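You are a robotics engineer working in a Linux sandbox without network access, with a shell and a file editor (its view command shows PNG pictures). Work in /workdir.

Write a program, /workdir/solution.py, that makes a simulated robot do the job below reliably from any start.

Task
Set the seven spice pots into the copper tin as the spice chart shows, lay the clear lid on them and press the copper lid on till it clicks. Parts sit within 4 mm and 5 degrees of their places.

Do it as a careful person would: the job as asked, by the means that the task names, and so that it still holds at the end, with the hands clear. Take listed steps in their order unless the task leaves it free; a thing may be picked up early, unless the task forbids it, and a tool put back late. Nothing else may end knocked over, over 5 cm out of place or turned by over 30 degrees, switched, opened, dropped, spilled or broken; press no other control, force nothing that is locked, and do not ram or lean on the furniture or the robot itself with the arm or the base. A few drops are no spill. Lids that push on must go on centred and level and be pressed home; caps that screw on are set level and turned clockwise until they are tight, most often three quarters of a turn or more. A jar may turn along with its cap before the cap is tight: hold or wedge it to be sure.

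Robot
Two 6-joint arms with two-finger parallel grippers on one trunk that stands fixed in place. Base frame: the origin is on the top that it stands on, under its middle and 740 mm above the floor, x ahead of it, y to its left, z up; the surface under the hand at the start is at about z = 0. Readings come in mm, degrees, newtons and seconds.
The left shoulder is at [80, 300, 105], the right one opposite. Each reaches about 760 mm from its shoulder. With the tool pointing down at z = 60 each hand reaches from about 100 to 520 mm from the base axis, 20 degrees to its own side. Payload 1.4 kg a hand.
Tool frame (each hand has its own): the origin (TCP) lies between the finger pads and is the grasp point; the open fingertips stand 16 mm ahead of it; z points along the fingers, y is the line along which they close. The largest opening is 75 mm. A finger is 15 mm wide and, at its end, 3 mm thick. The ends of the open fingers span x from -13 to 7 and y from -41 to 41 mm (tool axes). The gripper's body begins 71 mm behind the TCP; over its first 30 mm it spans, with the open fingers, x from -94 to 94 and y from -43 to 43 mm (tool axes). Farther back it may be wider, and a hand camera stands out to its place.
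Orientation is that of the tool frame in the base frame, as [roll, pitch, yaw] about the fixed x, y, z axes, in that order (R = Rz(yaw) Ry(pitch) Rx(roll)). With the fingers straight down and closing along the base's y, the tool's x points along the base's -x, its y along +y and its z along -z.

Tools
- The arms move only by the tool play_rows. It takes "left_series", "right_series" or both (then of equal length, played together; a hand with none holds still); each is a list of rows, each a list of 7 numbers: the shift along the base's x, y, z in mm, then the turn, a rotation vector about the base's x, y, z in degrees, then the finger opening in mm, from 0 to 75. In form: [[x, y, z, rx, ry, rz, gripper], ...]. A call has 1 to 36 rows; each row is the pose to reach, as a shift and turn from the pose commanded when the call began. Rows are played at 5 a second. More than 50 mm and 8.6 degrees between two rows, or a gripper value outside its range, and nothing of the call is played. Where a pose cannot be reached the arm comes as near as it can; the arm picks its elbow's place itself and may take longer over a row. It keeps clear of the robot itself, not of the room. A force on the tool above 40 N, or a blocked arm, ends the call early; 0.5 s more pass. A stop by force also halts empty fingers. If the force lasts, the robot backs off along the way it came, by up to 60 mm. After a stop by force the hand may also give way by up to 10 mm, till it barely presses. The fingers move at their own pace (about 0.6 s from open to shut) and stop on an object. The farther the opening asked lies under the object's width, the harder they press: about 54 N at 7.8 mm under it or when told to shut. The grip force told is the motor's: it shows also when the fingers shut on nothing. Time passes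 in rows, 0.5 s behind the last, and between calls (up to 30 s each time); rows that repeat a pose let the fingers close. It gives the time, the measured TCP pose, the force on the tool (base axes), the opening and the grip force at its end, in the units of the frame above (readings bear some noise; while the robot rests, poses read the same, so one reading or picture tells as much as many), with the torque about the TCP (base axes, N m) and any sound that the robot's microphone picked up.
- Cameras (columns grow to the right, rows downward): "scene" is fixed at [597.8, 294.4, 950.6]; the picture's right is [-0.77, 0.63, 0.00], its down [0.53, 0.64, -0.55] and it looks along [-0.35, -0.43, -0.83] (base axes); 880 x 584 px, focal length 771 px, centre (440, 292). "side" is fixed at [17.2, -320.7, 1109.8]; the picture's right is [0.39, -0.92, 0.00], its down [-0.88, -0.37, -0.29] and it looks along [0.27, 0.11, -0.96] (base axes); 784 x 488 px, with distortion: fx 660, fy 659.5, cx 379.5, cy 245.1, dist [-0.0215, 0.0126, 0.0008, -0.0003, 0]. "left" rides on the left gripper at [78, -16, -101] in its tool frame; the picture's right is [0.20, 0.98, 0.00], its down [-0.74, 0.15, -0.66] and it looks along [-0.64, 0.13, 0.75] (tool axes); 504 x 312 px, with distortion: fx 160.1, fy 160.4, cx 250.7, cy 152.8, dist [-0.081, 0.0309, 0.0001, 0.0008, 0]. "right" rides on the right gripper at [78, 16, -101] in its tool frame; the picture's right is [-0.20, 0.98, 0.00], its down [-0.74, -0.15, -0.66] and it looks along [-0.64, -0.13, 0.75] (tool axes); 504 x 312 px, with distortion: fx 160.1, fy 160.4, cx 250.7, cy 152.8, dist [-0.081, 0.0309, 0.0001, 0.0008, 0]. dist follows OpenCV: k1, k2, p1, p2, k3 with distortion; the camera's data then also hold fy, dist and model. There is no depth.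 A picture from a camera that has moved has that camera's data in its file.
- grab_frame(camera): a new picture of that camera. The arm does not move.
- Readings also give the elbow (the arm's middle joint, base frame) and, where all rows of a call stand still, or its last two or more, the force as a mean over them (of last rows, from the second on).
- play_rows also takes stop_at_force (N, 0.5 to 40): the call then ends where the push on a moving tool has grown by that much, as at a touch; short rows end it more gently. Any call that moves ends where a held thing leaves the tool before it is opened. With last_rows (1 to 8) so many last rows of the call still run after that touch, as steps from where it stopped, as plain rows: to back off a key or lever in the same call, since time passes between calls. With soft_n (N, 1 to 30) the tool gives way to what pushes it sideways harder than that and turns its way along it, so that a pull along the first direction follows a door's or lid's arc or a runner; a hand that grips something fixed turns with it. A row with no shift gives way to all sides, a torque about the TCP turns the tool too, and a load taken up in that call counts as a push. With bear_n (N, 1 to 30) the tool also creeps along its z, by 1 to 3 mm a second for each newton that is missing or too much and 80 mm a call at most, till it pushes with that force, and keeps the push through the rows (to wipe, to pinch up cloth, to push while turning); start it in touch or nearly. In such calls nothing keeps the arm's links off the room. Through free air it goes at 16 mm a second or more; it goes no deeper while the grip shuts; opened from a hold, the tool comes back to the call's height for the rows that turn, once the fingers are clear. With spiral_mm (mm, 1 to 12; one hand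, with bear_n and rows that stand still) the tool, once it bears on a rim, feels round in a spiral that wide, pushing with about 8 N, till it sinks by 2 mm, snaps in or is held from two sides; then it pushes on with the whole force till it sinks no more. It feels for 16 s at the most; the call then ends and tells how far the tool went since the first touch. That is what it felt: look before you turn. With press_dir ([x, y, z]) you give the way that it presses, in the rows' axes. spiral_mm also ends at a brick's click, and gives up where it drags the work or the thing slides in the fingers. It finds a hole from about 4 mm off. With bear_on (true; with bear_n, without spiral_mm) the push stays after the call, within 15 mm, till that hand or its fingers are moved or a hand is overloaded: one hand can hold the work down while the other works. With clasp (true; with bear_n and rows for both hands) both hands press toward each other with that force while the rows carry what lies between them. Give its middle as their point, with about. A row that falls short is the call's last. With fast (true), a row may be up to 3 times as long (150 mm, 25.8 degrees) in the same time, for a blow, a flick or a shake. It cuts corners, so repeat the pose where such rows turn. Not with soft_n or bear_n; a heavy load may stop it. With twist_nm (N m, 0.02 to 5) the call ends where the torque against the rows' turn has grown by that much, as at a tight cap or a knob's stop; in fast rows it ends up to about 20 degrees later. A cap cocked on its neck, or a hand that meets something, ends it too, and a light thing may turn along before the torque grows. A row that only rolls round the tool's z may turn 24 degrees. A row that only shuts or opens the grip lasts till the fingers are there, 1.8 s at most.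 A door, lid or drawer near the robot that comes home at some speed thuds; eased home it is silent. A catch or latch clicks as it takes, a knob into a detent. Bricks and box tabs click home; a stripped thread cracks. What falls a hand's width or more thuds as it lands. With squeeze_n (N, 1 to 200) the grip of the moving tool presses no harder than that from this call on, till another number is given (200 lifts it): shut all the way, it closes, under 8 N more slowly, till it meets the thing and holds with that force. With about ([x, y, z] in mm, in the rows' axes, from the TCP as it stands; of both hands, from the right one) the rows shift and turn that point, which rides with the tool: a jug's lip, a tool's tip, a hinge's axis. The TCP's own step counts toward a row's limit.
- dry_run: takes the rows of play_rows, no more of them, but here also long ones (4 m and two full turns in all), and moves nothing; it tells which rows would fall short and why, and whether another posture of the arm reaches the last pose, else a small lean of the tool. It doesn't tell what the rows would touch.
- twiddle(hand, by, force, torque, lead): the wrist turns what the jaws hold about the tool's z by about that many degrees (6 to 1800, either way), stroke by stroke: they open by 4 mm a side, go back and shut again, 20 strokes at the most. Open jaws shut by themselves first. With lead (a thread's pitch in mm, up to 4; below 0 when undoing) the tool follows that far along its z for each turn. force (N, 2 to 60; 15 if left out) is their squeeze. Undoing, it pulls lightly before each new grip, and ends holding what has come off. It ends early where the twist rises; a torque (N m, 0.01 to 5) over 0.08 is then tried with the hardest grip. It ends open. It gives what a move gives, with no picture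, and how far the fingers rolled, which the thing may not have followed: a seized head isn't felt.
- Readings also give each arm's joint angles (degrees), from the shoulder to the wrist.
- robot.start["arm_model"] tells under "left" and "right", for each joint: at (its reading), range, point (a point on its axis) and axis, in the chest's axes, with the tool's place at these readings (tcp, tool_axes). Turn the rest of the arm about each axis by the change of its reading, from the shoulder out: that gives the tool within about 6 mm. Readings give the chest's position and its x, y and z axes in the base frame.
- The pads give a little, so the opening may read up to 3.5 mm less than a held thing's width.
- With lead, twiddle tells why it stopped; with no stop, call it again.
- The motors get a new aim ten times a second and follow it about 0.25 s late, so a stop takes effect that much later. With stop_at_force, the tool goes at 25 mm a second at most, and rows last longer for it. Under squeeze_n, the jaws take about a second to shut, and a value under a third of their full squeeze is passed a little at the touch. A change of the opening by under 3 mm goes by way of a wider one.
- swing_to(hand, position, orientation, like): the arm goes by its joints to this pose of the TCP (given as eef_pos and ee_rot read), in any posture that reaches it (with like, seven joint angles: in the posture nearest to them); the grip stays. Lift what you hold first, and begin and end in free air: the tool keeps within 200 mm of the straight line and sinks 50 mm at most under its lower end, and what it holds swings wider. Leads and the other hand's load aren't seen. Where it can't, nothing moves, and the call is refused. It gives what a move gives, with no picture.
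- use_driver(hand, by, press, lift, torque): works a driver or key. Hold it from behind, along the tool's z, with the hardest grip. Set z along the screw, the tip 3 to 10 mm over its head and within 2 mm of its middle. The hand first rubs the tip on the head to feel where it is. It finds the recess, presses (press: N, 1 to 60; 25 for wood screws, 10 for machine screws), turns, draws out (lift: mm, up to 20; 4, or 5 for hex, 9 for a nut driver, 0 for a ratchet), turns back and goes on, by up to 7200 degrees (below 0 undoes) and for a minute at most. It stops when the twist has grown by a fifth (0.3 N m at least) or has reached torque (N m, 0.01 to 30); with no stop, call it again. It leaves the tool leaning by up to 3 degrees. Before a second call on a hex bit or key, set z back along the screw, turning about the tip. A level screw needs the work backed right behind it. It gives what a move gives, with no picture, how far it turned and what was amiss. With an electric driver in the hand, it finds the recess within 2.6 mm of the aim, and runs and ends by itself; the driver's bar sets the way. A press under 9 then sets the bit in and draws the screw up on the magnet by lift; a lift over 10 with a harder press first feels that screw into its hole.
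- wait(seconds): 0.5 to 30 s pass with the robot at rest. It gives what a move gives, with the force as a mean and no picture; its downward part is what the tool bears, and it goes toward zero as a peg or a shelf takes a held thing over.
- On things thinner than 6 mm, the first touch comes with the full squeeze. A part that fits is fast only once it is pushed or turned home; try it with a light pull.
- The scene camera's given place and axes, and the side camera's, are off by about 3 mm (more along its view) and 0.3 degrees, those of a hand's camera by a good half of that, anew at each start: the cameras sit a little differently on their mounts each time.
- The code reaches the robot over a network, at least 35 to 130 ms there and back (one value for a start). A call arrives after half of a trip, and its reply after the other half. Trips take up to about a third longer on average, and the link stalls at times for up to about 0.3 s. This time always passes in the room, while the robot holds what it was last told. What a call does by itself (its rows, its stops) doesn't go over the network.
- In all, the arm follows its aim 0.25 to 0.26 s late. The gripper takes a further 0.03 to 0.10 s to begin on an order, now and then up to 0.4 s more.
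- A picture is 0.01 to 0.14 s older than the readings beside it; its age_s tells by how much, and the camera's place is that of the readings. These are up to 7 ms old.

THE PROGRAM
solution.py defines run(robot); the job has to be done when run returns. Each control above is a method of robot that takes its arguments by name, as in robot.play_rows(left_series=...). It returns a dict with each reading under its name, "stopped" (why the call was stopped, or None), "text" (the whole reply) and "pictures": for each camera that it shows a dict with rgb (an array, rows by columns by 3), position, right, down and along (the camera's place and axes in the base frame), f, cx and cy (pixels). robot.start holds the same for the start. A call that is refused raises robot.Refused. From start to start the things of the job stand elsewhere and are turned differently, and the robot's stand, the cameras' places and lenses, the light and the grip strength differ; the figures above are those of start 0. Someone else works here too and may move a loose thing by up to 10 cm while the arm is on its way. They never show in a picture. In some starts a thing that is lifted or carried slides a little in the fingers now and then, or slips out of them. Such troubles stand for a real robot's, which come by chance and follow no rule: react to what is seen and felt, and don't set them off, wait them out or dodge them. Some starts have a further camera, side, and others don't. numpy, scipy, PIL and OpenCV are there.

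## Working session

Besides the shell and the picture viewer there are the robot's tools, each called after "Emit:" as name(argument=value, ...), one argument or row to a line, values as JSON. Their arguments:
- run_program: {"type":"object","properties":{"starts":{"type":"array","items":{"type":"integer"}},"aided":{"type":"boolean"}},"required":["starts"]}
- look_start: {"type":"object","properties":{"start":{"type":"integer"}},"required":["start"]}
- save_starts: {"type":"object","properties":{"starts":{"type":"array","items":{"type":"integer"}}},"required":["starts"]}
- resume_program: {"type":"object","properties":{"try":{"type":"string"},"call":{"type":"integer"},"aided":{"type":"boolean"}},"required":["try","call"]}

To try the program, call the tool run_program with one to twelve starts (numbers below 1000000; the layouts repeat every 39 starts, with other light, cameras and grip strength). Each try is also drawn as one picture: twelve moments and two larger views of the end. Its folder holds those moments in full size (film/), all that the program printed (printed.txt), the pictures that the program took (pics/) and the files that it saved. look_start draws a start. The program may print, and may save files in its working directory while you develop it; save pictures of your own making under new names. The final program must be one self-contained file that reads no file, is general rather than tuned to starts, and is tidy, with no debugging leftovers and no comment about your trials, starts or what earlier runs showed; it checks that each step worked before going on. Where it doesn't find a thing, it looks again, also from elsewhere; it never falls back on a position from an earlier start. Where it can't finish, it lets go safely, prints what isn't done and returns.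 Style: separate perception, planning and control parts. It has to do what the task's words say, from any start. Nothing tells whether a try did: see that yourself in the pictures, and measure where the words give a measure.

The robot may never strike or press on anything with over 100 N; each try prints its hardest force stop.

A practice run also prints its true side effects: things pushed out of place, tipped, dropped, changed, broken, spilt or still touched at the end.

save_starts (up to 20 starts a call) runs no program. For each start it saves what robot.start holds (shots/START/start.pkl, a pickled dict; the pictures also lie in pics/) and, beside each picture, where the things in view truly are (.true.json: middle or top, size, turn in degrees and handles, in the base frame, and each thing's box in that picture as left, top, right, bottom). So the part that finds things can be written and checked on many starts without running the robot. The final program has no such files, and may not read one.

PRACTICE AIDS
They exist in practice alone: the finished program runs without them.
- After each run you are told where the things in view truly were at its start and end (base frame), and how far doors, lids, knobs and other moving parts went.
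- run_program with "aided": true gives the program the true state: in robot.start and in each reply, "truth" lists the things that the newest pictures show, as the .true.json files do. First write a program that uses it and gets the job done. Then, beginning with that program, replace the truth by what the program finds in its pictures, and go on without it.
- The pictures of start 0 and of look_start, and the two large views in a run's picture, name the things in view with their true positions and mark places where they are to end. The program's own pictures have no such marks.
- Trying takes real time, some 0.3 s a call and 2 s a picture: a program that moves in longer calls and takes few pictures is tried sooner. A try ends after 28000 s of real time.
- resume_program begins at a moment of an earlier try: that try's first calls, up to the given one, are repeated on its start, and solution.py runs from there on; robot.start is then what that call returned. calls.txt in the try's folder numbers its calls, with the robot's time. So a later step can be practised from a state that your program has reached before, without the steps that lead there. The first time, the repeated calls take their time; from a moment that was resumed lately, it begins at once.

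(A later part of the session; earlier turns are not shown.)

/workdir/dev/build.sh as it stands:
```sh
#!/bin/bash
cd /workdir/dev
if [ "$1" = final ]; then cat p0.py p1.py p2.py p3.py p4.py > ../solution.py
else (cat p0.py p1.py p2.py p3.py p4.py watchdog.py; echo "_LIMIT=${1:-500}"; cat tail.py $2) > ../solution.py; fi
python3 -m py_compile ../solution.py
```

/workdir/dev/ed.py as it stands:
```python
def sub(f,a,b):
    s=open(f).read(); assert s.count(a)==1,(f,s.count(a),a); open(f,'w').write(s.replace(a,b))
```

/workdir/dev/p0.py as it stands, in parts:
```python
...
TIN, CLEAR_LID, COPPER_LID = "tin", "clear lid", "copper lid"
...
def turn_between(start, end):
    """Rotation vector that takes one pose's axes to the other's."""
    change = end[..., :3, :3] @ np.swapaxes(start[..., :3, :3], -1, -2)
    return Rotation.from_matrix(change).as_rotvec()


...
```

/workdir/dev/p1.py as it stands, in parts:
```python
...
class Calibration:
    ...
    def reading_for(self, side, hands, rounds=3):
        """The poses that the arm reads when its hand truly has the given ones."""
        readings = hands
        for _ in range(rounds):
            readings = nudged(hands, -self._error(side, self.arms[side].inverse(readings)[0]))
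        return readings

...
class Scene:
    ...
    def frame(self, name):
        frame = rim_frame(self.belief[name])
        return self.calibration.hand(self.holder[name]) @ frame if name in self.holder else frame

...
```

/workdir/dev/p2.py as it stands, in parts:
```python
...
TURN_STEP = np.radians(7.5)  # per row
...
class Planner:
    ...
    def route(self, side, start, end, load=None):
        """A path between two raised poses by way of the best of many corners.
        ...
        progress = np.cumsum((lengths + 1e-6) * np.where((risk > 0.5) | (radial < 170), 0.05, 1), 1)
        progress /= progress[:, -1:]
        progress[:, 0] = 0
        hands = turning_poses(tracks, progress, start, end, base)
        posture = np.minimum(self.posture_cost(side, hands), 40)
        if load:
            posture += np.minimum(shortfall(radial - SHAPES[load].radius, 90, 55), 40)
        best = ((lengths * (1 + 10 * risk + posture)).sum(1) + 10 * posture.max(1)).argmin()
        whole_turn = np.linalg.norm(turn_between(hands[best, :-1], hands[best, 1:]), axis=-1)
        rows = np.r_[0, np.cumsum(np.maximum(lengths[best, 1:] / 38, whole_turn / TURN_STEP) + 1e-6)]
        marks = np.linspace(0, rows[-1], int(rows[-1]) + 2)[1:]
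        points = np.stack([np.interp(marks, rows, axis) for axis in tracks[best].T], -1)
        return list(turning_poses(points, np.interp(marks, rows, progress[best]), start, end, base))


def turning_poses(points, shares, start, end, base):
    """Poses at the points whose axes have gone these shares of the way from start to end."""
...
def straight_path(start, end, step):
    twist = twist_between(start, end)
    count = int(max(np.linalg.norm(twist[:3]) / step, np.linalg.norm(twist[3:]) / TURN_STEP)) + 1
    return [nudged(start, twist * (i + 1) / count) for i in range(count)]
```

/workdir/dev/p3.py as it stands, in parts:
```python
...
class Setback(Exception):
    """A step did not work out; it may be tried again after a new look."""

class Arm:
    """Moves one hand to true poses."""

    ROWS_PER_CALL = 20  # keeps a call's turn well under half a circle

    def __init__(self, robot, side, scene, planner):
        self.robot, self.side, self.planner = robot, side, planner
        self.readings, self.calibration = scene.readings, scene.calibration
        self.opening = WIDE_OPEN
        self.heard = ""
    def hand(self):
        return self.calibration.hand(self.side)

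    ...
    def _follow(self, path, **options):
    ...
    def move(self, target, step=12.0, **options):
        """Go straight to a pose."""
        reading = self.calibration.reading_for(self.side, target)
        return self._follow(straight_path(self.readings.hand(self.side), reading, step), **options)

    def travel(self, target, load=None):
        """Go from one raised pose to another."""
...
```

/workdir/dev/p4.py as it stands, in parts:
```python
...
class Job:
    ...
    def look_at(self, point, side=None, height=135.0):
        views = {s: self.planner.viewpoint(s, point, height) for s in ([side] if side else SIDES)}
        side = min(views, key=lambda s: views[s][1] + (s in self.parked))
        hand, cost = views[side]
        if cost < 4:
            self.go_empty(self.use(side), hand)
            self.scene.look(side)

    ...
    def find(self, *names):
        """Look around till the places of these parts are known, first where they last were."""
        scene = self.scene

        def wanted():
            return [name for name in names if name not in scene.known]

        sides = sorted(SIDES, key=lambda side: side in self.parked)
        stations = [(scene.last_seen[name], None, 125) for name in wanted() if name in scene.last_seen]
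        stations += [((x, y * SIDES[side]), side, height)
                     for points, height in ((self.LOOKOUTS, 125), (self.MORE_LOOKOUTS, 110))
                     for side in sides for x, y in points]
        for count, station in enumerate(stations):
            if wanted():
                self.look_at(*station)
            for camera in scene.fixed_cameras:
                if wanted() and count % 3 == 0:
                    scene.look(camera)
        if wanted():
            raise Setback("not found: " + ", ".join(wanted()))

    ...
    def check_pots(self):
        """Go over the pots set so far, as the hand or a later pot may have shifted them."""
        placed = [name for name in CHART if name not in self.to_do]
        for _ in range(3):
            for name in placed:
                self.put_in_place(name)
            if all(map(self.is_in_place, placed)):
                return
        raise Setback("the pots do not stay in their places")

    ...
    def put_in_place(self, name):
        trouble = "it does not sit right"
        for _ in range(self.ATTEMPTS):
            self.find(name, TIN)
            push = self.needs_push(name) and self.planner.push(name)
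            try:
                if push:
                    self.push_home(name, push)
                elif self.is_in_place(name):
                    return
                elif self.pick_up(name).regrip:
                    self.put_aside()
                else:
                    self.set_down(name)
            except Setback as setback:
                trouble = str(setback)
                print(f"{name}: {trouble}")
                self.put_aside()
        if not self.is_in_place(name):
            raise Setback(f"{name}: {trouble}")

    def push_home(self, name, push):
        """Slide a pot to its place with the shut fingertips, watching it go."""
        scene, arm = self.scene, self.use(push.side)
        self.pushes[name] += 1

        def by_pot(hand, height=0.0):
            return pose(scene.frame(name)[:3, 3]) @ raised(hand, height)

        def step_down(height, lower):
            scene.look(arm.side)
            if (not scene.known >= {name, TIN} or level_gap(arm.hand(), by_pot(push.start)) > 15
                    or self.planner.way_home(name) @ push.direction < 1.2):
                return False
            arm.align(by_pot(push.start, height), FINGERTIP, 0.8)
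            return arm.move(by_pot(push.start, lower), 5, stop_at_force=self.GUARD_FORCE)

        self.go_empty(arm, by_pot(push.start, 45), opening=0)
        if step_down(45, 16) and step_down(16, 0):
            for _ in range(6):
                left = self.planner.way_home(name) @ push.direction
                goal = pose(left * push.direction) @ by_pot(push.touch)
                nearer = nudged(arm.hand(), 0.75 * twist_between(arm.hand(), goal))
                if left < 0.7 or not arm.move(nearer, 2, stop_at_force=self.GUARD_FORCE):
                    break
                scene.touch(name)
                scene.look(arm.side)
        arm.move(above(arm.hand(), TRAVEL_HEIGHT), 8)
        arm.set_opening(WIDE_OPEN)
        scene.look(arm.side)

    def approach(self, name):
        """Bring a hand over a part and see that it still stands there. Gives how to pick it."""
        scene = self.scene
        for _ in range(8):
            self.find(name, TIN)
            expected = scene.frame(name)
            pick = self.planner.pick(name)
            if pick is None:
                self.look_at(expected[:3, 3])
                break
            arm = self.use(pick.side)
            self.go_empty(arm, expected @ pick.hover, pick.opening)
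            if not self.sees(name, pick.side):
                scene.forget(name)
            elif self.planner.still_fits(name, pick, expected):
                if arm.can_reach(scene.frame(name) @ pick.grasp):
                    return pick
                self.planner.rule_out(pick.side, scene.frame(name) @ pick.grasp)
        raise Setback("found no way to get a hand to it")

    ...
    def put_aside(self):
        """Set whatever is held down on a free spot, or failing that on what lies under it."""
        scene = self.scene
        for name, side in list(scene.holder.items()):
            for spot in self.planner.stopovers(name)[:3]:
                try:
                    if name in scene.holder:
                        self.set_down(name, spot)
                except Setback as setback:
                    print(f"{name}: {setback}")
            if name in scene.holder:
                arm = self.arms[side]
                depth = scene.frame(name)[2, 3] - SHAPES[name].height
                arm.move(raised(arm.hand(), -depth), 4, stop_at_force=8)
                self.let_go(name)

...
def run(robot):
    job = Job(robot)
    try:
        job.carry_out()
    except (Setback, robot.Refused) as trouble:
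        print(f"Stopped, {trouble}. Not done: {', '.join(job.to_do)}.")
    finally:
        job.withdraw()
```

```bash
cd /workdir/dev && python3 - <<'E'
from ed import sub
sub('p3.py','''        reading = self.calibration.reading_for(self.side, target)
        path = self.planner.route(self.side, self.readings.hand(self.side), reading, load)
        self._follow(path)
''','''        route = self.planner.route(self.side, self.hand(), target, load)
        stops = [self.readings.hand(self.side), *self.calibration.reading_for(self.side, route)]
        self._follow([row for a, b in zip(stops, stops[1:]) for row in straight_path(a, b, 45)])
''')
sub('p2.py','''        whole_turn = np.linalg.norm(turn_between(hands[best, :-1], hands[best, 1:]), axis=-1)
        rows = np.r_[0, np.cumsum(np.maximum(lengths[best, 1:] / 38, whole_turn / TURN_STEP) + 1e-6)]
''','''        turns = np.linalg.norm(turn_between(hands[best, :-1], hands[best, 1:]), axis=-1)
        rows = np.maximum(lengths[best, 1:] / 38, 1.08 * turns / TURN_STEP)
        rows = np.r_[0, np.cumsum(rows + 1e-6)]
''')
sub('p2.py','return list(turning_poses(points, np.interp(marks, rows, progress[best]), start, end, base))','return turning_poses(points, np.interp(marks, rows, progress[best]), start, end, base)')
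E
(OMP_NUM_THREADS=1 timeout 550 python3 t3.py "range(0,39,2)" > /tmp/a.txt 2>&1 &) ; OMP_NUM_THREADS=1 timeout 550 python3 t3.py "range(1,39,2)" > /tmp/b.txt 2>&1; sleep 20; cat /tmp/a.txt /tmp/b.txt | sort -n
```

```text
0: mus r0/6.5(^8 g5.3,2.4) 16
1: 20
2: mus r10/3.7(^5 g4.1,1.0) 14
3: sal r-24/1.9[h20,-0] mus r-46/15.5[h40,-50](^4 g4.7,4.7)>[ 263 -255]c1.5> mus r28/1.8 29
4: mus r-24/5.8(^0 g31.2,31.2)>[ 207 -201]c0.3> mus r28/1.8 27
5: mus r10/3.8(^5 g4.1,1.0) 15
6: mus r-12/7.3(^0 g71.1,67.8)>[ 207 -362]c0.1> mus r10/3.7(^5 g4.1,1.0) 24
7: 18
8: 15
9: 17
10: 16
11: mus r-36/12.1[h20,0](^0 g5.7,5.7)>[ 263 -255]c0.9> mus r28/1.8 30
12: 17
13: 16
14: 15
15: 18
16: 17
17: 13
18: 15
19: mus r10/3.7(^5 g4.1,1.0) 13
20: 14
21: mus r10/3.7(^5 g4.1,1.0) 10
22: 14
23: cum r-12/4.8 mus r0/5.5(^8 g5.3,2.4) 13
24: 13
25: 15
26: 15
27: tur l10/3.0(^0 g50.8,46.5)>[376 118]c0.0> tur r28/0.6 15
28: 10
29: 10
30: 13
31: 12
32: tur l-12/4.4[h20,0] 12
33: mus r-12/4.7(^0 g16.5,14.9)>[ 207 -201]c0.1> mus r28/1.8 22
34: mus l28/4.5 10
35: 12
36: 11
37: mus r-12/8.7(^8 g3.7,1.0) 11
38: 11
```

```bash
cd /workdir/dev && python3 - <<'E'
from ed import sub
sub('p3.py','''class Arm:
    """Moves''','''class Impasse(Exception):
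    """The job cannot go on."""


class Arm:
    """Moves''')
sub('p4.py','''            raise Setback("not found: " + ", ".join(wanted()))''','''            raise Impasse("not found: " + ", ".join(wanted()))''')
sub('p4.py','''        for count, station in enumerate(stations):''','''        for count, station in enumerate(2 * stations):''')
sub('p4.py','''        for _ in range(3):
            for name in placed:
                self.put_in_place(name)
            if all(map(self.is_in_place, placed)):
                return
        raise Setback("the pots do not stay in their places")''','''        for _ in range(3):
            for name in reversed(placed):
                self.put_in_place(name)
            if all(map(self.is_in_place, placed)):
                return
        raise Impasse("the pots do not stay in their places")''')
sub('p4.py','''        trouble = "it does not sit right"
        for _ in range(self.ATTEMPTS):''','''        for _ in range(self.ATTEMPTS):''')
sub('p4.py','''                trouble = str(setback)
                print(f"{name}: {trouble}")
''','''                print(f"{name}: {setback}")
''')
sub('p4.py','''            raise Setback(f"{name}: {trouble}")''','''            raise Impasse(f"the {name} does not come to sit in its place")''')
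sub('p4.py','''        for _ in range(8):
            self.find(name, TIN)
            expected = scene.frame(name)
            pick = self.planner.pick(name)
            if pick is None:
                self.look_at(expected[:3, 3])
                break
''','''        for _ in range(self.ATTEMPTS):
            self.find(name, TIN)
            expected = scene.frame(name)
            pick = self.planner.pick(name)
            if pick is None:
                self.look_at(expected[:3, 3])
                continue
''')
sub('p4.py','''        raise Setback("found no way to get a hand to it")''','''        raise Impasse(f"found no way to get a hand to the {name}")''')
sub('p4.py','''    except (Setback, robot.Refused) as trouble:''','''    except (Impasse, robot.Refused) as trouble:''')
sub('p4.py','if left < 0.7 or not','if left < 0.9 or not')
E
./build.sh 1300
```

```text
(no output)
```

Emit:
run_program(
  starts=[3,11,37,0,23,19,21,34,6,4],
  aided=true,
)

```text
start 3: the program ran to its end; ended at 420 s after 330 calls; force stops 0; side effects: none; picture: runs/026_start3/film.png
truly, at the start (base frame, mm): copper spice tin middle [290.0, -100.0, 33.0], turned -90.0 degrees; salt pot middle [145.0, -243.0, 24.0], turned -75.0 degrees; turmeric pot middle [457.0, 44.0, 28.0], turned -125.0 degrees; chilli pot middle [457.0, -162.0, 28.0], turned 15.0 degrees; fennel pot middle [130.0, -122.0, 18.0], turned 166.0 degrees; mustard pot middle [142.0, -340.0, 24.0], turned -92.0 degrees; dry mango pot middle [146.0, 3.0, 25.0], turned 102.0 degrees; cumin pot middle [372.0, -250.0, 28.0], turned -90.0 degrees; clear inner lid middle [274.0, 212.0, 19.0], turned -7.0 degrees; copper window lid middle [310.0, -405.0, 32.0], turned -90.0 degrees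; saffron napkin middle [596.0, 291.0, 18.0], its own corners [[677.0, 376.0, 1.0], [582.0, 344.0, 1.0], [526.0, 293.0, 1.0], [648.0, 209.0, 2.0]], 30% lying open; teak board middle [330.0, -100.0, 5.0], turned -90.0 degrees; spice chart middle [610.0, -100.0, 133.0], turned -90.0 degrees; red checked tea towel middle [409.0, -645.0, 27.0], its own corners [[535.0, -681.0, 5.0], [433.0, -644.0, 1.0], [270.0, -605.0, 3.0], [407.0, -572.0, 1.0]], 18% lying open
truly, at the end (base frame, mm): copper spice tin middle [290.0, -100.0, 33.0], turned -90.0 degrees; salt pot middle [290.0, -100.0, 32.0], turned -111.0 degrees; turmeric pot middle [340.0, -69.0, 32.0], turned -101.0 degrees; chilli pot middle [340.0, -129.0, 32.0], turned 57.0 degrees; fennel pot middle [290.0, -159.0, 32.0], turned -104.0 degrees; mustard pot middle [239.0, -130.0, 32.0], turned -49.0 degrees; dry mango pot middle [239.0, -70.0, 32.0], turned 138.0 degrees; cumin pot middle [290.0, -42.0, 32.0], turned 108.0 degrees; clear inner lid middle [290.0, -101.0, 59.0], turned -7.0 degrees; copper window lid middle [290.0, -100.0, 69.0], turned -30.0 degrees; red checked tea towel middle [409.0, -645.0, 27.0], its own corners [[535.0, -681.0, 5.0], [433.0, -644.0, 1.0], [270.0, -605.0, 3.0], [407.0, -572.0, 1.0]], 18% lying open; saffron napkin middle [596.0, 291.0, 18.0], its own corners [[677.0, 376.0, 1.0], [582.0, 344.0, 1.0], [526.0, 293.0, 1.0], [648.0, 209.0, 2.0]], 30% lying open; teak board middle [330.0, -100.0, 5.0], turned -90.0 degrees
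real 539 cpu 53

start 11: the program ran to its end; ended at 377 s after 305 calls; force stops 0; side effects: none; picture: runs/026_start11/film.png
truly, at the start (base frame, mm): copper spice tin middle [289.0, -106.0, 33.0], turned -90.0 degrees; salt pot middle [244.0, -253.0, 28.0], turned -56.0 degrees; turmeric pot middle [264.0, 53.0, 28.0], turned 42.0 degrees; chilli pot middle [471.0, 27.0, 28.0], turned -5.0 degrees; fennel pot middle [160.0, -237.0, 28.0], turned -90.0 degrees; mustard pot middle [145.0, -360.0, 25.0], turned 113.0 degrees; dry mango pot middle [451.0, -84.0, 28.0], turned -36.0 degrees; cumin pot middle [441.0, -203.0, 28.0], turned -177.0 degrees; clear inner lid middle [360.0, 248.0, 19.0], turned -102.0 degrees; copper window lid middle [308.0, -412.0, 32.0], turned -90.0 degrees; saffron napkin middle [595.0, 291.0, 18.0], its own corners [[679.0, 376.0, 1.0], [582.0, 344.0, 1.0], [527.0, 293.0, 1.0], [647.0, 209.0, 6.0]], 29% lying open; teak board middle [329.0, -107.0, 5.0], turned -90.0 degrees; spice chart middle [619.0, -131.0, 133.0], turned -88.0 degrees; red checked tea towel middle [409.0, -645.0, 27.0], its own corners [[535.0, -681.0, 5.0], [433.0, -644.0, 1.0], [270.0, -605.0, 3.0], [407.0, -572.0, 1.0]], 18% lying open
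truly, at the end (base frame, mm): copper spice tin middle [289.0, -106.0, 33.0], turned -90.0 degrees; salt pot middle [290.0, -108.0, 32.0], turned -26.0 degrees; turmeric pot middle [339.0, -78.0, 32.0], turned 103.0 degrees; chilli pot middle [340.0, -137.0, 32.0], turned -41.0 degrees; fennel pot middle [290.0, -165.0, 32.0], turned -19.0 degrees; mustard pot middle [239.0, -135.0, 32.0], turned 151.0 degrees; dry mango pot middle [239.0, -77.0, 32.0], turned -83.0 degrees; cumin pot middle [290.0, -48.0, 32.0], turned -9.0 degrees; clear inner lid middle [289.0, -108.0, 59.0], turned -155.0 degrees; copper window lid middle [289.0, -106.0, 69.0], turned -19.0 degrees; red checked tea towel middle [409.0, -645.0, 27.0], its own corners [[535.0, -681.0, 5.0], [433.0, -644.0, 1.0], [270.0, -605.0, 3.0], [407.0, -572.0, 1.0]], 18% lying open; saffron napkin middle [595.0, 291.0, 18.0], its own corners [[679.0, 376.0, 1.0], [582.0, 344.0, 1.0], [527.0, 293.0, 1.0], [647.0, 209.0, 6.0]], 29% lying open; teak board middle [329.0, -107.0, 5.0], turned -90.0 degrees
copper lid: it is no longer under the hand
real 496 cpu 51

start 37: the program ran to its end; ended at 333 s after 287 calls; force stops 0; side effects: none; picture: runs/026_start37/film.png
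truly, at the start (base frame, mm): copper spice tin middle [221.0, -201.0, 33.0], turned 5.0 degrees; salt pot middle [456.0, -392.0, 28.0], turned -144.0 degrees; turmeric pot middle [462.0, -97.0, 28.0], turned 84.0 degrees; chilli pot middle [440.0, -252.0, 28.0], turned 122.0 degrees; fennel pot middle [366.0, -132.0, 28.0], turned -106.0 degrees; mustard pot middle [165.0, -378.0, 28.0], turned 68.0 degrees; dry mango pot middle [129.0, -43.0, 18.0], turned 113.0 degrees; cumin pot middle [190.0, -475.0, 28.0], turned -16.0 degrees; clear inner lid middle [363.0, 115.0, 19.0], turned -25.0 degrees; copper window lid middle [391.0, -553.0, 32.0], turned -80.0 degrees; teak board middle [330.0, -200.0, 5.0], turned -90.0 degrees; spice chart middle [617.0, -251.0, 133.0], turned -89.0 degrees; saffron napkin middle [596.0, 191.0, 18.0], its own corners [[677.0, 276.0, 1.0], [582.0, 244.0, 1.0], [526.0, 193.0, 1.0], [648.0, 109.0, 2.0]], 30% lying open
truly, at the end (base frame, mm): copper spice tin middle [221.0, -201.0, 33.0], turned 5.0 degrees; salt pot middle [221.0, -201.0, 32.0], turned -102.0 degrees; turmeric pot middle [272.0, -172.0, 32.0], turned 175.0 degrees; chilli pot middle [272.0, -230.0, 32.0], turned -177.0 degrees; fennel pot middle [221.0, -260.0, 32.0], turned -113.0 degrees; mustard pot middle [170.0, -230.0, 32.0], turned -166.0 degrees; dry mango pot middle [171.0, -172.0, 32.0], turned 57.0 degrees; cumin pot middle [222.0, -142.0, 32.0], turned -129.0 degrees; clear inner lid middle [222.0, -201.0, 59.0], turned -67.0 degrees; copper window lid middle [221.0, -201.0, 69.0], turned -14.0 degrees; teak board middle [330.0, -200.0, 5.0], turned -90.0 degrees; saffron napkin middle [596.0, 191.0, 18.0], its own corners [[677.0, 276.0, 1.0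], [582.0, 244.0, 1.0], [526.0, 193.0, 1.0], [648.0, 109.0, 2.0]], 30% lying open; red checked tea towel middle [409.0, -745.0, 27.0], its own corners [[535.0, -781.0, 5.0], [433.0, -744.0, 1.0], [270.0, -705.0, 3.0], [407.0, -672.0, 1.0]], 18% lying open; spice chart middle [617.0, -251.0, 133.0], turned -89.0 degrees
real 445 cpu 30

start 0: the program ran to its end; ended at 342 s after 285 calls; force stops 0; side effects: none; picture: runs/026_start0/film.png
truly, at the start (base frame, mm): copper spice tin middle [240.0, -192.0, 33.0], turned -172.0 degrees; salt pot middle [417.0, -271.0, 28.0], turned 27.0 degrees; turmeric pot middle [409.0, -30.0, 28.0], turned 39.0 degrees; chilli pot middle [477.0, -469.0, 28.0], turned 9.0 degrees; fennel pot middle [182.0, -31.0, 28.0], turned 112.0 degrees; mustard pot middle [144.0, -428.0, 24.0], turned 54.0 degrees; dry mango pot middle [288.0, -50.0, 28.0], turned -90.0 degrees; cumin pot middle [436.0, -147.0, 28.0], turned 69.0 degrees; clear inner lid middle [343.0, 129.0, 19.0], turned -91.0 degrees; copper window lid middle [310.0, -505.0, 32.0], turned -90.0 degrees; teak board middle [330.0, -200.0, 5.0], turned -90.0 degrees; spice chart middle [615.0, -211.0, 133.0], turned -91.0 degrees; saffron napkin middle [596.0, 191.0, 18.0], its own corners [[677.0, 276.0, 1.0], [582.0, 244.0, 1.0], [526.0, 193.0, 1.0], [648.0, 109.0, 2.0]], 30% lying open
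truly, at the end (base frame, mm): copper spice tin middle [240.0, -192.0, 33.0], turned -172.0 degrees; salt pot middle [240.0, -194.0, 32.0], turned 51.0 degrees; turmeric pot middle [291.0, -162.0, 32.0], turned 112.0 degrees; chilli pot middle [291.0, -221.0, 32.0], turned 14.0 degrees; fennel pot middle [240.0, -250.0, 32.0], turned 64.0 degrees; mustard pot middle [188.0, -220.0, 32.0], turned -157.0 degrees; dry mango pot middle [190.0, -163.0, 32.0], turned -54.0 degrees; cumin pot middle [240.0, -133.0, 32.0], turned -135.0 degrees; clear inner lid middle [241.0, -192.0, 59.0], turned -115.0 degrees; copper window lid middle [240.0, -192.0, 69.0], turned -24.0 degrees; teak board middle [330.0, -200.0, 5.0], turned -90.0 degrees; saffron napkin middle [596.0, 191.0, 18.0], its own corners [[677.0, 276.0, 1.0], [582.0, 244.0, 1.0], [526.0, 193.0, 1.0], [648.0, 109.0, 2.0]], 30% lying open; red checked tea towel middle [409.0, -745.0, 27.0], its own corners [[535.0, -781.0, 5.0], [433.0, -744.0, 1.0], [270.0, -705.0, 3.0], [407.0, -672.0, 1.0]], 18% lying open; spice chart middle [615.0, -211.0, 133.0], turned -91.0 degrees
real 458 cpu 30

start 23: the program ran to its end; ended at 407 s after 350 calls; force stops 0; side effects: none; picture: runs/026_start23/film.png
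truly, at the start (base frame, mm): copper spice tin middle [290.0, -200.0, 33.0], turned -90.0 degrees; salt pot middle [119.0, -121.0, 18.0], turned -145.0 degrees; turmeric pot middle [418.0, 75.0, 28.0], turned -38.0 degrees; chilli pot middle [370.0, -349.0, 28.0], turned -38.0 degrees; fennel pot middle [435.0, -124.0, 28.0], turned 101.0 degrees; mustard pot middle [140.0, -403.0, 23.0], turned 138.0 degrees; dry mango pot middle [456.0, -225.0, 28.0], turned 158.0 degrees; cumin pot middle [149.0, -248.0, 25.0], turned 178.0 degrees; clear inner lid middle [227.0, 136.0, 19.0], turned -48.0 degrees; copper window lid middle [310.0, -505.0, 32.0], turned -90.0 degrees; teak board middle [330.0, -200.0, 5.0], turned -90.0 degrees; saffron napkin middle [596.0, 191.0, 18.0], its own corners [[677.0, 276.0, 1.0], [582.0, 244.0, 1.0], [526.0, 193.0, 1.0], [648.0, 109.0, 2.0]], 30% lying open; spice chart middle [624.0, -173.0, 133.0], turned -89.0 degrees
truly, at the end (base frame, mm): copper spice tin middle [290.0, -200.0, 33.0], turned -90.0 degrees; salt pot middle [291.0, -200.0, 32.0], turned 160.0 degrees; turmeric pot middle [340.0, -171.0, 32.0], turned -6.0 degrees; chilli pot middle [340.0, -229.0, 32.0], turned 51.0 degrees; fennel pot middle [291.0, -258.0, 32.0], turned 71.0 degrees; mustard pot middle [239.0, -230.0, 32.0], turned 174.0 degrees; dry mango pot middle [239.0, -170.0, 32.0], turned -149.0 degrees; cumin pot middle [291.0, -141.0, 32.0], turned 94.0 degrees; clear inner lid middle [290.0, -200.0, 59.0], turned -90.0 degrees; copper window lid middle [290.0, -200.0, 69.0], turned -30.0 degrees; teak board middle [330.0, -200.0, 5.0], turned -90.0 degrees; saffron napkin middle [596.0, 191.0, 18.0], its own corners [[677.0, 276.0, 1.0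], [582.0, 244.0, 1.0], [526.0, 193.0, 1.0], [648.0, 109.0, 2.0]], 30% lying open; red checked tea towel middle [409.0, -745.0, 27.0], its own corners [[535.0, -781.0, 5.0], [433.0, -744.0, 1.0], [270.0, -705.0, 3.0], [407.0, -672.0, 1.0]], 18% lying open; spice chart middle [624.0, -173.0, 133.0], turned -89.0 degrees
real 514 cpu 44

start 19: the program ran to its end; ended at 363 s after 306 calls; force stops 0; side effects: none; picture: runs/026_start19/film.png
truly, at the start (base frame, mm): copper spice tin middle [290.0, -200.0, 33.0], turned -90.0 degrees; salt pot middle [143.0, -162.0, 24.0], turned 122.0 degrees; turmeric pot middle [454.0, -32.0, 28.0], turned 11.0 degrees; chilli pot middle [456.0, -350.0, 28.0], turned -90.0 degrees; fennel pot middle [370.0, -50.0, 28.0], turned 138.0 degrees; mustard pot middle [290.0, -340.0, 28.0], turned -26.0 degrees; dry mango pot middle [116.0, -34.0, 18.0], turned -112.0 degrees; cumin pot middle [444.0, -279.0, 28.0], turned -95.0 degrees; clear inner lid middle [337.0, 194.0, 19.0], turned 173.0 degrees; copper window lid middle [392.0, -492.0, 32.0], turned -86.0 degrees; teak board middle [330.0, -200.0, 5.0], turned -90.0 degrees; spice chart middle [610.0, -200.0, 133.0], turned -90.0 degrees; saffron napkin middle [596.0, 191.0, 18.0], its own corners [[677.0, 276.0, 1.0], [582.0, 244.0, 1.0], [526.0, 193.0, 1.0], [648.0, 109.0, 2.0]], 30% lying open
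truly, at the end (base frame, mm): copper spice tin middle [290.0, -200.0, 33.0], turned -90.0 degrees; salt pot middle [291.0, -201.0, 32.0], turned 92.0 degrees; turmeric pot middle [341.0, -170.0, 32.0], turned 72.0 degrees; chilli pot middle [341.0, -229.0, 32.0], turned -18.0 degrees; fennel pot middle [290.0, -258.0, 32.0], turned 90.0 degrees; mustard pot middle [239.0, -230.0, 32.0], turned 124.0 degrees; dry mango pot middle [238.0, -171.0, 32.0], turned -160.0 degrees; cumin pot middle [290.0, -142.0, 32.0], turned 98.0 degrees; clear inner lid middle [291.0, -201.0, 59.0], turned -139.0 degrees; copper window lid middle [290.0, -200.0, 69.0], turned -32.0 degrees; teak board middle [330.0, -200.0, 5.0], turned -90.0 degrees; saffron napkin middle [596.0, 191.0, 18.0], its own corners [[677.0, 276.0, 1.0], [582.0, 244.0, 1.0], [526.0, 193.0, 1.0], [648.0, 109.0, 2.0]], 30% lying open; red checked tea towel middle [409.0, -745.0, 27.0], its own corners [[535.0, -781.0, 5.0], [433.0, -744.0, 1.0], [270.0, -705.0, 3.0], [407.0, -672.0, 1.0]], 18% lying open; spice chart middle [610.0, -200.0, 133.0], turned -90.0 degrees
real 488 cpu 32

start 21: the program ran to its end; ended at 357 s after 309 calls; force stops 0; side effects: none; picture: runs/026_start21/film.png
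truly, at the start (base frame, mm): copper spice tin middle [290.0, -200.0, 33.0], turned -90.0 degrees; salt pot middle [443.0, -209.0, 28.0], turned -91.0 degrees; turmeric pot middle [459.0, -56.0, 28.0], turned -16.0 degrees; chilli pot middle [456.0, -350.0, 28.0], turned -90.0 degrees; fennel pot middle [152.0, -34.0, 26.0], turned -32.0 degrees; mustard pot middle [136.0, -168.0, 23.0], turned -107.0 degrees; dry mango pot middle [329.0, -45.0, 28.0], turned -69.0 degrees; cumin pot middle [197.0, -349.0, 28.0], turned -46.0 degrees; clear inner lid middle [315.0, 181.0, 19.0], turned 124.0 degrees; copper window lid middle [348.0, -531.0, 32.0], turned 91.0 degrees; teak board middle [330.0, -200.0, 5.0], turned -90.0 degrees; spice chart middle [627.0, -193.0, 133.0], turned -90.0 degrees; saffron napkin middle [596.0, 191.0, 18.0], its own corners [[677.0, 276.0, 1.0], [582.0, 244.0, 1.0], [526.0, 193.0, 1.0], [648.0, 109.0, 2.0]], 30% lying open
truly, at the end (base frame, mm): copper spice tin middle [290.0, -200.0, 33.0], turned -90.0 degrees; salt pot middle [292.0, -201.0, 32.0], turned -79.0 degrees; turmeric pot middle [340.0, -170.0, 32.0], turned 44.0 degrees; chilli pot middle [341.0, -229.0, 32.0], turned -24.0 degrees; fennel pot middle [291.0, -257.0, 32.0], turned -162.0 degrees; mustard pot middle [239.0, -229.0, 32.0], turned -96.0 degrees; dry mango pot middle [239.0, -172.0, 32.0], turned -33.0 degrees; cumin pot middle [289.0, -141.0, 32.0], turned -58.0 degrees; clear inner lid middle [291.0, -201.0, 59.0], turned 177.0 degrees; copper window lid middle [290.0, -200.0, 69.0], turned 158.0 degrees; teak board middle [330.0, -200.0, 5.0], turned -90.0 degrees; saffron napkin middle [596.0, 191.0, 18.0], its own corners [[677.0, 276.0, 1.0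], [582.0, 244.0, 1.0], [526.0, 193.0, 1.0], [648.0, 109.0, 2.0]], 30% lying open; red checked tea towel middle [409.0, -745.0, 27.0], its own corners [[535.0, -781.0, 5.0], [433.0, -744.0, 1.0], [270.0, -705.0, 3.0], [407.0, -672.0, 1.0]], 18% lying open; spice chart middle [627.0, -193.0, 133.0], turned -90.0 degrees
real 467 cpu 36

start 34: the program ran to its end; ended at 352 s after 294 calls; force stops 0; side effects: none; picture: runs/026_start34/film.png
truly, at the start (base frame, mm): copper spice tin middle [290.0, 0.0, 33.0], turned -90.0 degrees; salt pot middle [288.0, -150.0, 28.0], turned -90.0 degrees; turmeric pot middle [360.0, 164.0, 28.0], turned -67.0 degrees; chilli pot middle [459.0, 49.0, 28.0], turned 17.0 degrees; fennel pot middle [109.0, -5.0, 18.0], turned 151.0 degrees; mustard pot middle [130.0, -211.0, 18.0], turned 28.0 degrees; dry mango pot middle [178.0, 208.0, 28.0], turned -15.0 degrees; cumin pot middle [110.0, -118.0, 18.0], turned -141.0 degrees; clear inner lid middle [364.0, 361.0, 19.0], turned -7.0 degrees; copper window lid middle [310.0, -305.0, 32.0], turned -90.0 degrees; saffron napkin middle [596.0, 391.0, 18.0], its own corners [[677.0, 476.0, 1.0], [582.0, 444.0, 1.0], [526.0, 393.0, 1.0], [648.0, 309.0, 2.0]], 30% lying open; red checked tea towel middle [409.0, -545.0, 27.0], its own corners [[535.0, -581.0, 5.0], [433.0, -544.0, 1.0], [270.0, -505.0, 3.0], [407.0, -472.0, 1.0]], 18% lying open; teak board middle [330.0, 0.0, 5.0], turned -90.0 degrees; spice chart middle [621.0, -6.0, 133.0], turned -88.0 degrees
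truly, at the end (base frame, mm): copper spice tin middle [290.0, 0.0, 33.0], turned -90.0 degrees; salt pot middle [291.0, 0.0, 32.0], turned -61.0 degrees; turmeric pot middle [341.0, 29.0, 32.0], turned 84.0 degrees; chilli pot middle [339.0, -29.0, 32.0], turned 72.0 degrees; fennel pot middle [290.0, -59.0, 32.0], turned -107.0 degrees; mustard pot middle [239.0, -29.0, 32.0], turned -176.0 degrees; dry mango pot middle [239.0, 30.0, 32.0], turned 64.0 degrees; cumin pot middle [290.0, 59.0, 32.0], turned -111.0 degrees; clear inner lid middle [290.0, -1.0, 59.0], turned -73.0 degrees; copper window lid middle [290.0, 0.0, 69.0], turned -12.0 degrees; red checked tea towel middle [409.0, -545.0, 27.0], its own corners [[535.0, -581.0, 5.0], [433.0, -544.0, 1.0], [270.0, -505.0, 3.0], [407.0, -472.0, 1.0]], 18% lying open; teak board middle [330.0, 0.0, 5.0], turned -90.0 degrees; saffron napkin middle [596.0, 391.0, 18.0], its own corners [[677.0, 476.0, 1.0], [582.0, 444.0, 1.0], [526.0, 393.0, 1.0], [648.0, 309.0, 2.0]], 30% lying open
real 455 cpu 30

start 6: the program ran to its end; ended at 372 s after 302 calls; force stops 0; side effects: none; picture: runs/026_start6/film.png
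truly, at the start (base frame, mm): copper spice tin middle [290.0, -200.0, 33.0], turned -90.0 degrees; salt pot middle [428.0, -184.0, 28.0], turned -178.0 degrees; turmeric pot middle [164.0, 0.0, 28.0], turned 67.0 degrees; chilli pot middle [474.0, -353.0, 28.0], turned -90.0 degrees; fennel pot middle [116.0, -157.0, 18.0], turned 7.0 degrees; mustard pot middle [150.0, -391.0, 25.0], turned 122.0 degrees; dry mango pot middle [275.0, -40.0, 28.0], turned 2.0 degrees; cumin pot middle [372.0, -350.0, 28.0], turned -90.0 degrees; clear inner lid middle [310.0, 100.0, 19.0], turned -90.0 degrees; copper window lid middle [382.0, -511.0, 32.0], turned 78.0 degrees; teak board middle [330.0, -200.0, 5.0], turned -90.0 degrees; spice chart middle [610.0, -200.0, 133.0], turned -90.0 degrees; saffron napkin middle [596.0, 191.0, 18.0], its own corners [[677.0, 276.0, 1.0], [582.0, 244.0, 1.0], [526.0, 193.0, 1.0], [648.0, 109.0, 2.0]], 30% lying open
truly, at the end (base frame, mm): copper spice tin middle [290.0, -200.0, 33.0], turned -90.0 degrees; salt pot middle [291.0, -201.0, 32.0], turned -179.0 degrees; turmeric pot middle [341.0, -170.0, 32.0], turned 127.0 degrees; chilli pot middle [340.0, -229.0, 32.0], turned -96.0 degrees; fennel pot middle [290.0, -258.0, 32.0], turned -94.0 degrees; mustard pot middle [239.0, -229.0, 32.0], turned -153.0 degrees; dry mango pot middle [240.0, -170.0, 32.0], turned 26.0 degrees; cumin pot middle [290.0, -141.0, 32.0], turned -54.0 degrees; clear inner lid middle [291.0, -201.0, 59.0], turned -126.0 degrees; copper window lid middle [290.0, -200.0, 69.0], turned 126.0 degrees; teak board middle [330.0, -200.0, 5.0], turned -90.0 degrees; saffron napkin middle [596.0, 191.0, 18.0], its own corners [[677.0, 276.0, 1.0], [582.0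, 244.0, 1.0], [526.0, 193.0, 1.0], [648.0, 109.0, 2.0]], 30% lying open; red checked tea towel middle [409.0, -745.0, 27.0], its own corners [[535.0, -781.0, 5.0], [433.0, -744.0, 1.0], [270.0, -705.0, 3.0], [407.0, -672.0, 1.0]], 18% lying open; spice chart middle [610.0, -200.0, 133.0], turned -90.0 degrees
real 519 cpu 53

start 4: the program ran to its end; ended at 404 s after 328 calls; force stops 0; side effects: none; picture: runs/026_start4/film.png
truly, at the start (base frame, mm): copper spice tin middle [290.0, 0.0, 33.0], turned -90.0 degrees; salt pot middle [142.0, -32.0, 24.0], turned -92.0 degrees; turmeric pot middle [361.0, 138.0, 28.0], turned 170.0 degrees; chilli pot middle [195.0, -148.0, 28.0], turned -147.0 degrees; fennel pot middle [194.0, 178.0, 28.0], turned 83.0 degrees; mustard pot middle [148.0, -244.0, 25.0], turned 129.0 degrees; dry mango pot middle [288.0, 150.0, 28.0], turned -90.0 degrees; cumin pot middle [470.0, 47.0, 28.0], turned -85.0 degrees; clear inner lid middle [241.0, 357.0, 19.0], turned 162.0 degrees; copper window lid middle [384.0, -304.0, 32.0], turned -96.0 degrees; saffron napkin middle [596.0, 391.0, 18.0], its own corners [[677.0, 476.0, 1.0], [582.0, 444.0, 1.0], [526.0, 393.0, 1.0], [648.0, 309.0, 2.0]], 30% lying open; red checked tea towel middle [409.0, -545.0, 27.0], its own corners [[535.0, -581.0, 5.0], [433.0, -544.0, 1.0], [270.0, -505.0, 3.0], [407.0, -472.0, 1.0]], 18% lying open; teak board middle [330.0, 0.0, 5.0], turned -90.0 degrees; spice chart middle [624.0, -13.0, 133.0], turned -90.0 degrees
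truly, at the end (base frame, mm): copper spice tin middle [290.0, 0.0, 33.0], turned -90.0 degrees; salt pot middle [291.0, -1.0, 32.0], turned -117.0 degrees; turmeric pot middle [341.0, 29.0, 32.0], turned 169.0 degrees; chilli pot middle [340.0, -29.0, 32.0], turned -129.0 degrees; fennel pot middle [290.0, -58.0, 32.0], turned 149.0 degrees; mustard pot middle [239.0, -29.0, 32.0], turned 124.0 degrees; dry mango pot middle [241.0, 31.0, 32.0], turned 36.0 degrees; cumin pot middle [290.0, 59.0, 32.0], turned -74.0 degrees; clear inner lid middle [289.0, -1.0, 59.0], turned 90.0 degrees; copper window lid middle [290.0, 0.0, 69.0], turned -30.0 degrees; red checked tea towel middle [409.0, -545.0, 27.0], its own corners [[535.0, -581.0, 5.0], [433.0, -544.0, 1.0], [270.0, -505.0, 3.0], [407.0, -472.0, 1.0]], 18% lying open; teak board middle [330.0, 0.0, 5.0], turned -90.0 degrees; saffron napkin middle [596.0, 391.0, 18.0], its own corners [[677.0, 476.0, 1.0], [582.0, 444.0, 1.0], [526.0, 393.0, 1.0], [648.0, 309.0, 2.0]], 30% lying open
real 543 cpu 45
```

```bash
cd /workdir/dev && mkdir -p bak26 && cp p?.py bak26/ && python3 ev.py 26 | cut -c1-170 | head -70
```

```text
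start0 err [2.  0.2 0.6 1.1 0.8 0.4 1.9]
    23 LOST {'mustard'}
    207 STANCE mustard head 30 up 8 tip 0 gaps [3.2 0.6] tip [-3.5 -0.2 -8.1] cost 7.4
    235 F [-1.6, -2.1, -1.0] w 42.0 ['the right forearm leant on something, up to 9 N']
    246 F [-2.0, -3.7, -2.7] w 21.4 ['the right forearm leant on something, up to 10 N']
    279 F [1.1, -0.6, 24.5] w 21.6 ['heard: snap']
start11 err [2.2 1.3 2.  1.2 1.  0.4 0.4]
    195 PLAN mustard [ 134.8 -359.4   42.5  -18.4    0.4] right cost 12.0 lean -36 open 75 q [-39.  -3. 134.  71.  86. -13.] via
    197 DRY 198 right hand would fall short: row 4 (row 4: the arm would meet the robot's body; short by 3.0 mm and 0.0 degrees; no clear 
    197 PLAN mustard [ 134.6 -358.8   42.6  -18.4    0.3] right cost 12.9 lean -46 open 75 q [-46.  10. 128.  75.  83. -10.] via
    209 STANCE mustard head -108 up 4 tip 8 gaps [7.2 7.2] tip [-2.5  0.2 -8.3] cost 1.5
    230 STANCE mustard head 30 up 2 tip 0 gaps [4.8 0.7] tip [-3.9 -0.1 -9.8] cost 2.5
    280 SETBACK it is no longer under the hand
    299 F [0.7, -1.1, 24.9] w 21.7 ['heard: snap']
start19 err [1.4 0.2 0.6 1.1 0.2 1.6 1.1]
    49 F [0.8, 0.1, 2.1] w 54.3 ['stopped in row 5 (right hand): the force on the tool changed by as much as was asked']
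    234 STANCE mustard head 30 up 5 tip 0 gaps [3.6 0.7] tip [-4.6 -0.1 -9.7] cost 4.2
    300 F [-0.3, -1.2, 22.6] w 21.3 ['heard: snap']
start21 err [2.2 1.6 0.6 1.  1.3 1.3 0.6]
    235 STANCE mustard head 30 up 8 tip 0 gaps [4.6 2.1] tip [-1.7  0.1 -6.4] cost 4.2
    303 F [0.4, -0.5, 24.3] w 21.6 ['heard: snap']
start23 err [1.  1.  0.4 0.4 1.3 1.1 1.1]
    155 LOST {'mustard'}
    183 PUSH cumin right dir [ 0.6 -0.8] est [-1.   2.5] true [1.  0.8] => est [0.5 1.7] true [1.  0.8]
    225 PUSH dry mango right dir [-0.5  0.9] est [ 1.2 -2.3] true [ 0.4 -2.1] => est [ 0.3 -0.6] true [ 0.4 -1.1]
    228 DRY 229 right hand would fall short: row 4 (row 4: the arm would meet the robot's body; short by 7.0 mm and 0.0 degrees; no clear 
    231 DRY 232 right hand would fall short: row 4 (row 4: the arm would meet the robot's body; short by 11.0 mm and 0.0 degrees; no clear
    234 DRY 235 right hand would fall short: row 4 (row 4: the arm would meet the robot's body; short by 15.0 mm and 0.0 degrees; no clear
    245 STANCE mustard head 30 up 8 tip 0 gaps [ 2.5 -0.1] tip [-3.4  0.1 -7.9] cost 8.2
    282 PUSH fennel right dir [-0.9  0.4] est [ 2.7 -1. ] true [ 3.  -0.8] => est [1.  0.3] true [1.  0.2]
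    299 PUSH dry mango right dir [-0.2 -1. ] est [-1.1  2.2] true [-0.6  1.9] => est [0.2 0.4] true [-0.6  0.9]
    344 F [1.3, -1.5, 24.3] w 21.6 ['heard: snap']
start3 err [0.  0.8 0.4 1.9 0.2 1.1 1.1]
    7 LOST {'turmeric'}
    48 LOST {'mustard'}
    218 PLAN mustard [ 135.6 -341.1   42.4  -15.2    0.5] right cost 15.9 lean -46 open 75 q [-41.  10. 130.  75.  82.  -6.] via
    220 F [0.4, 0.7, 1.0] w 74.7 ['right hand out of reach, approached as far as the arm can: row 8 (row 8: joint 4 at its end (1 is at the shoul']
    231 STANCE mustard head -102 up 4 tip 8 gaps [5.9 5.9] tip [-2.3 -0.  -9.8] cost 1.4
    254 STANCE mustard head 30 up 2 tip 0 gaps [4.9 0.9] tip [ -3.4  -0.1 -10.3] cost 2.3
    324 F [-1.3, -1.9, 23.8] w 21.6 ['heard: snap']
start34 err [1.  0.8 1.4 0.6 0.8 1.1 0.6]
    7 LOST {'chilli'}
    220 STANCE mustard head 30 up 2 tip 0 gaps [5.6 2.5] tip [-4.5  0.  -8.9] cost 1.9
    288 F [1.9, 1.3, 24.2] w 21.5 ['heard: snap']
start37 err [0.  0.8 0.6 0.6 1.3 0.4 0.6]
    215 STANCE mustard head 30 up 8 tip 0 gaps [3.2 1.1] tip [-3.1  0.4 -6.7] cost 7.7
    281 F [0.8, -0.3, 22.8] w 21.8 ['heard: snap']
start4 err [1.4 0.2 0.4 0.6 0.8 2.4 0.6]
    229 PUSH turmeric right dir [-0.8  0.6] est [ 2.3 -0.9] true [ 1.6 -1.1] => est [0.3 0.2] true [ 0.6 -0.1]
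    229 PLAN mustard [ 138.  -242.9   42.6  -19.9    0.8] right cost 6.4 lean -24 open 75 q [ 27. -22. 141.  67.  91.  22.] via
    240 STANCE mustard head -72 up 0 tip 0 gaps [30.2 30.2] tip [ -3.2   0.1 -11.3] cost 0.4
    260 STANCE mustard head 30 up 2 tip 0 gaps [5.6 1.7] tip [-3.4 -0.1 -9.6] cost 1.3
    322 F [1.0, 1.0, 24.5] w 21.6 ['heard: snap']
start6 err [1.4 0.2 0.4 1.1 0.8 1.  0.6]
    57 LOST {'mustard'}
    194 DRY 195 right hand would fall short: row 4 (row 4: the arm would meet the robot's body; short by 10.0 mm and 0.0 degrees; no clear
    194 PLAN mustard [ 146.8 -394.7   43.   -21.3    0.7] right cost 7.8 lean -12 open 75 q [-82. -14. 141.  63.  67.  10.] via
    197 DRY 198 right hand would fall short: row 4 (row 4: the arm would meet the robot's body; short by 8.0 mm and 0.0 degrees; no clear 
    197 PLAN mustard [ 146.7 -394.    43.4  -21.3    0.6] right cost 8.7 lean -24 open 75 q [-89.   0. 137.  67.  63.   9.] via
    200 DRY 201 right hand would fall short: row 4 (row 4: the arm would meet the robot's body; short by 11.0 mm and 0.0 degrees; no clear
    200 PLAN mustard [ 146.6 -393.7   43.5  -21.3    0.5] right cost 9.3 lean -24 open 75 q [-77.  -1. 133.  68.  69.  -1.] via
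    212 STANCE mustard head -126 up 0 tip 0 gaps [82.6 83. ] tip [ -3.2  -0.1 -10.3] cost 0.4
    232 STANCE mustard head 30 up 8 tip 0 gaps [3.8 0.5] tip [ -4.   -0.1 -10.4] cost 6.3
    296 F [0.2, 0.3, 24.1] w 21.8 ['heard: snap']
```

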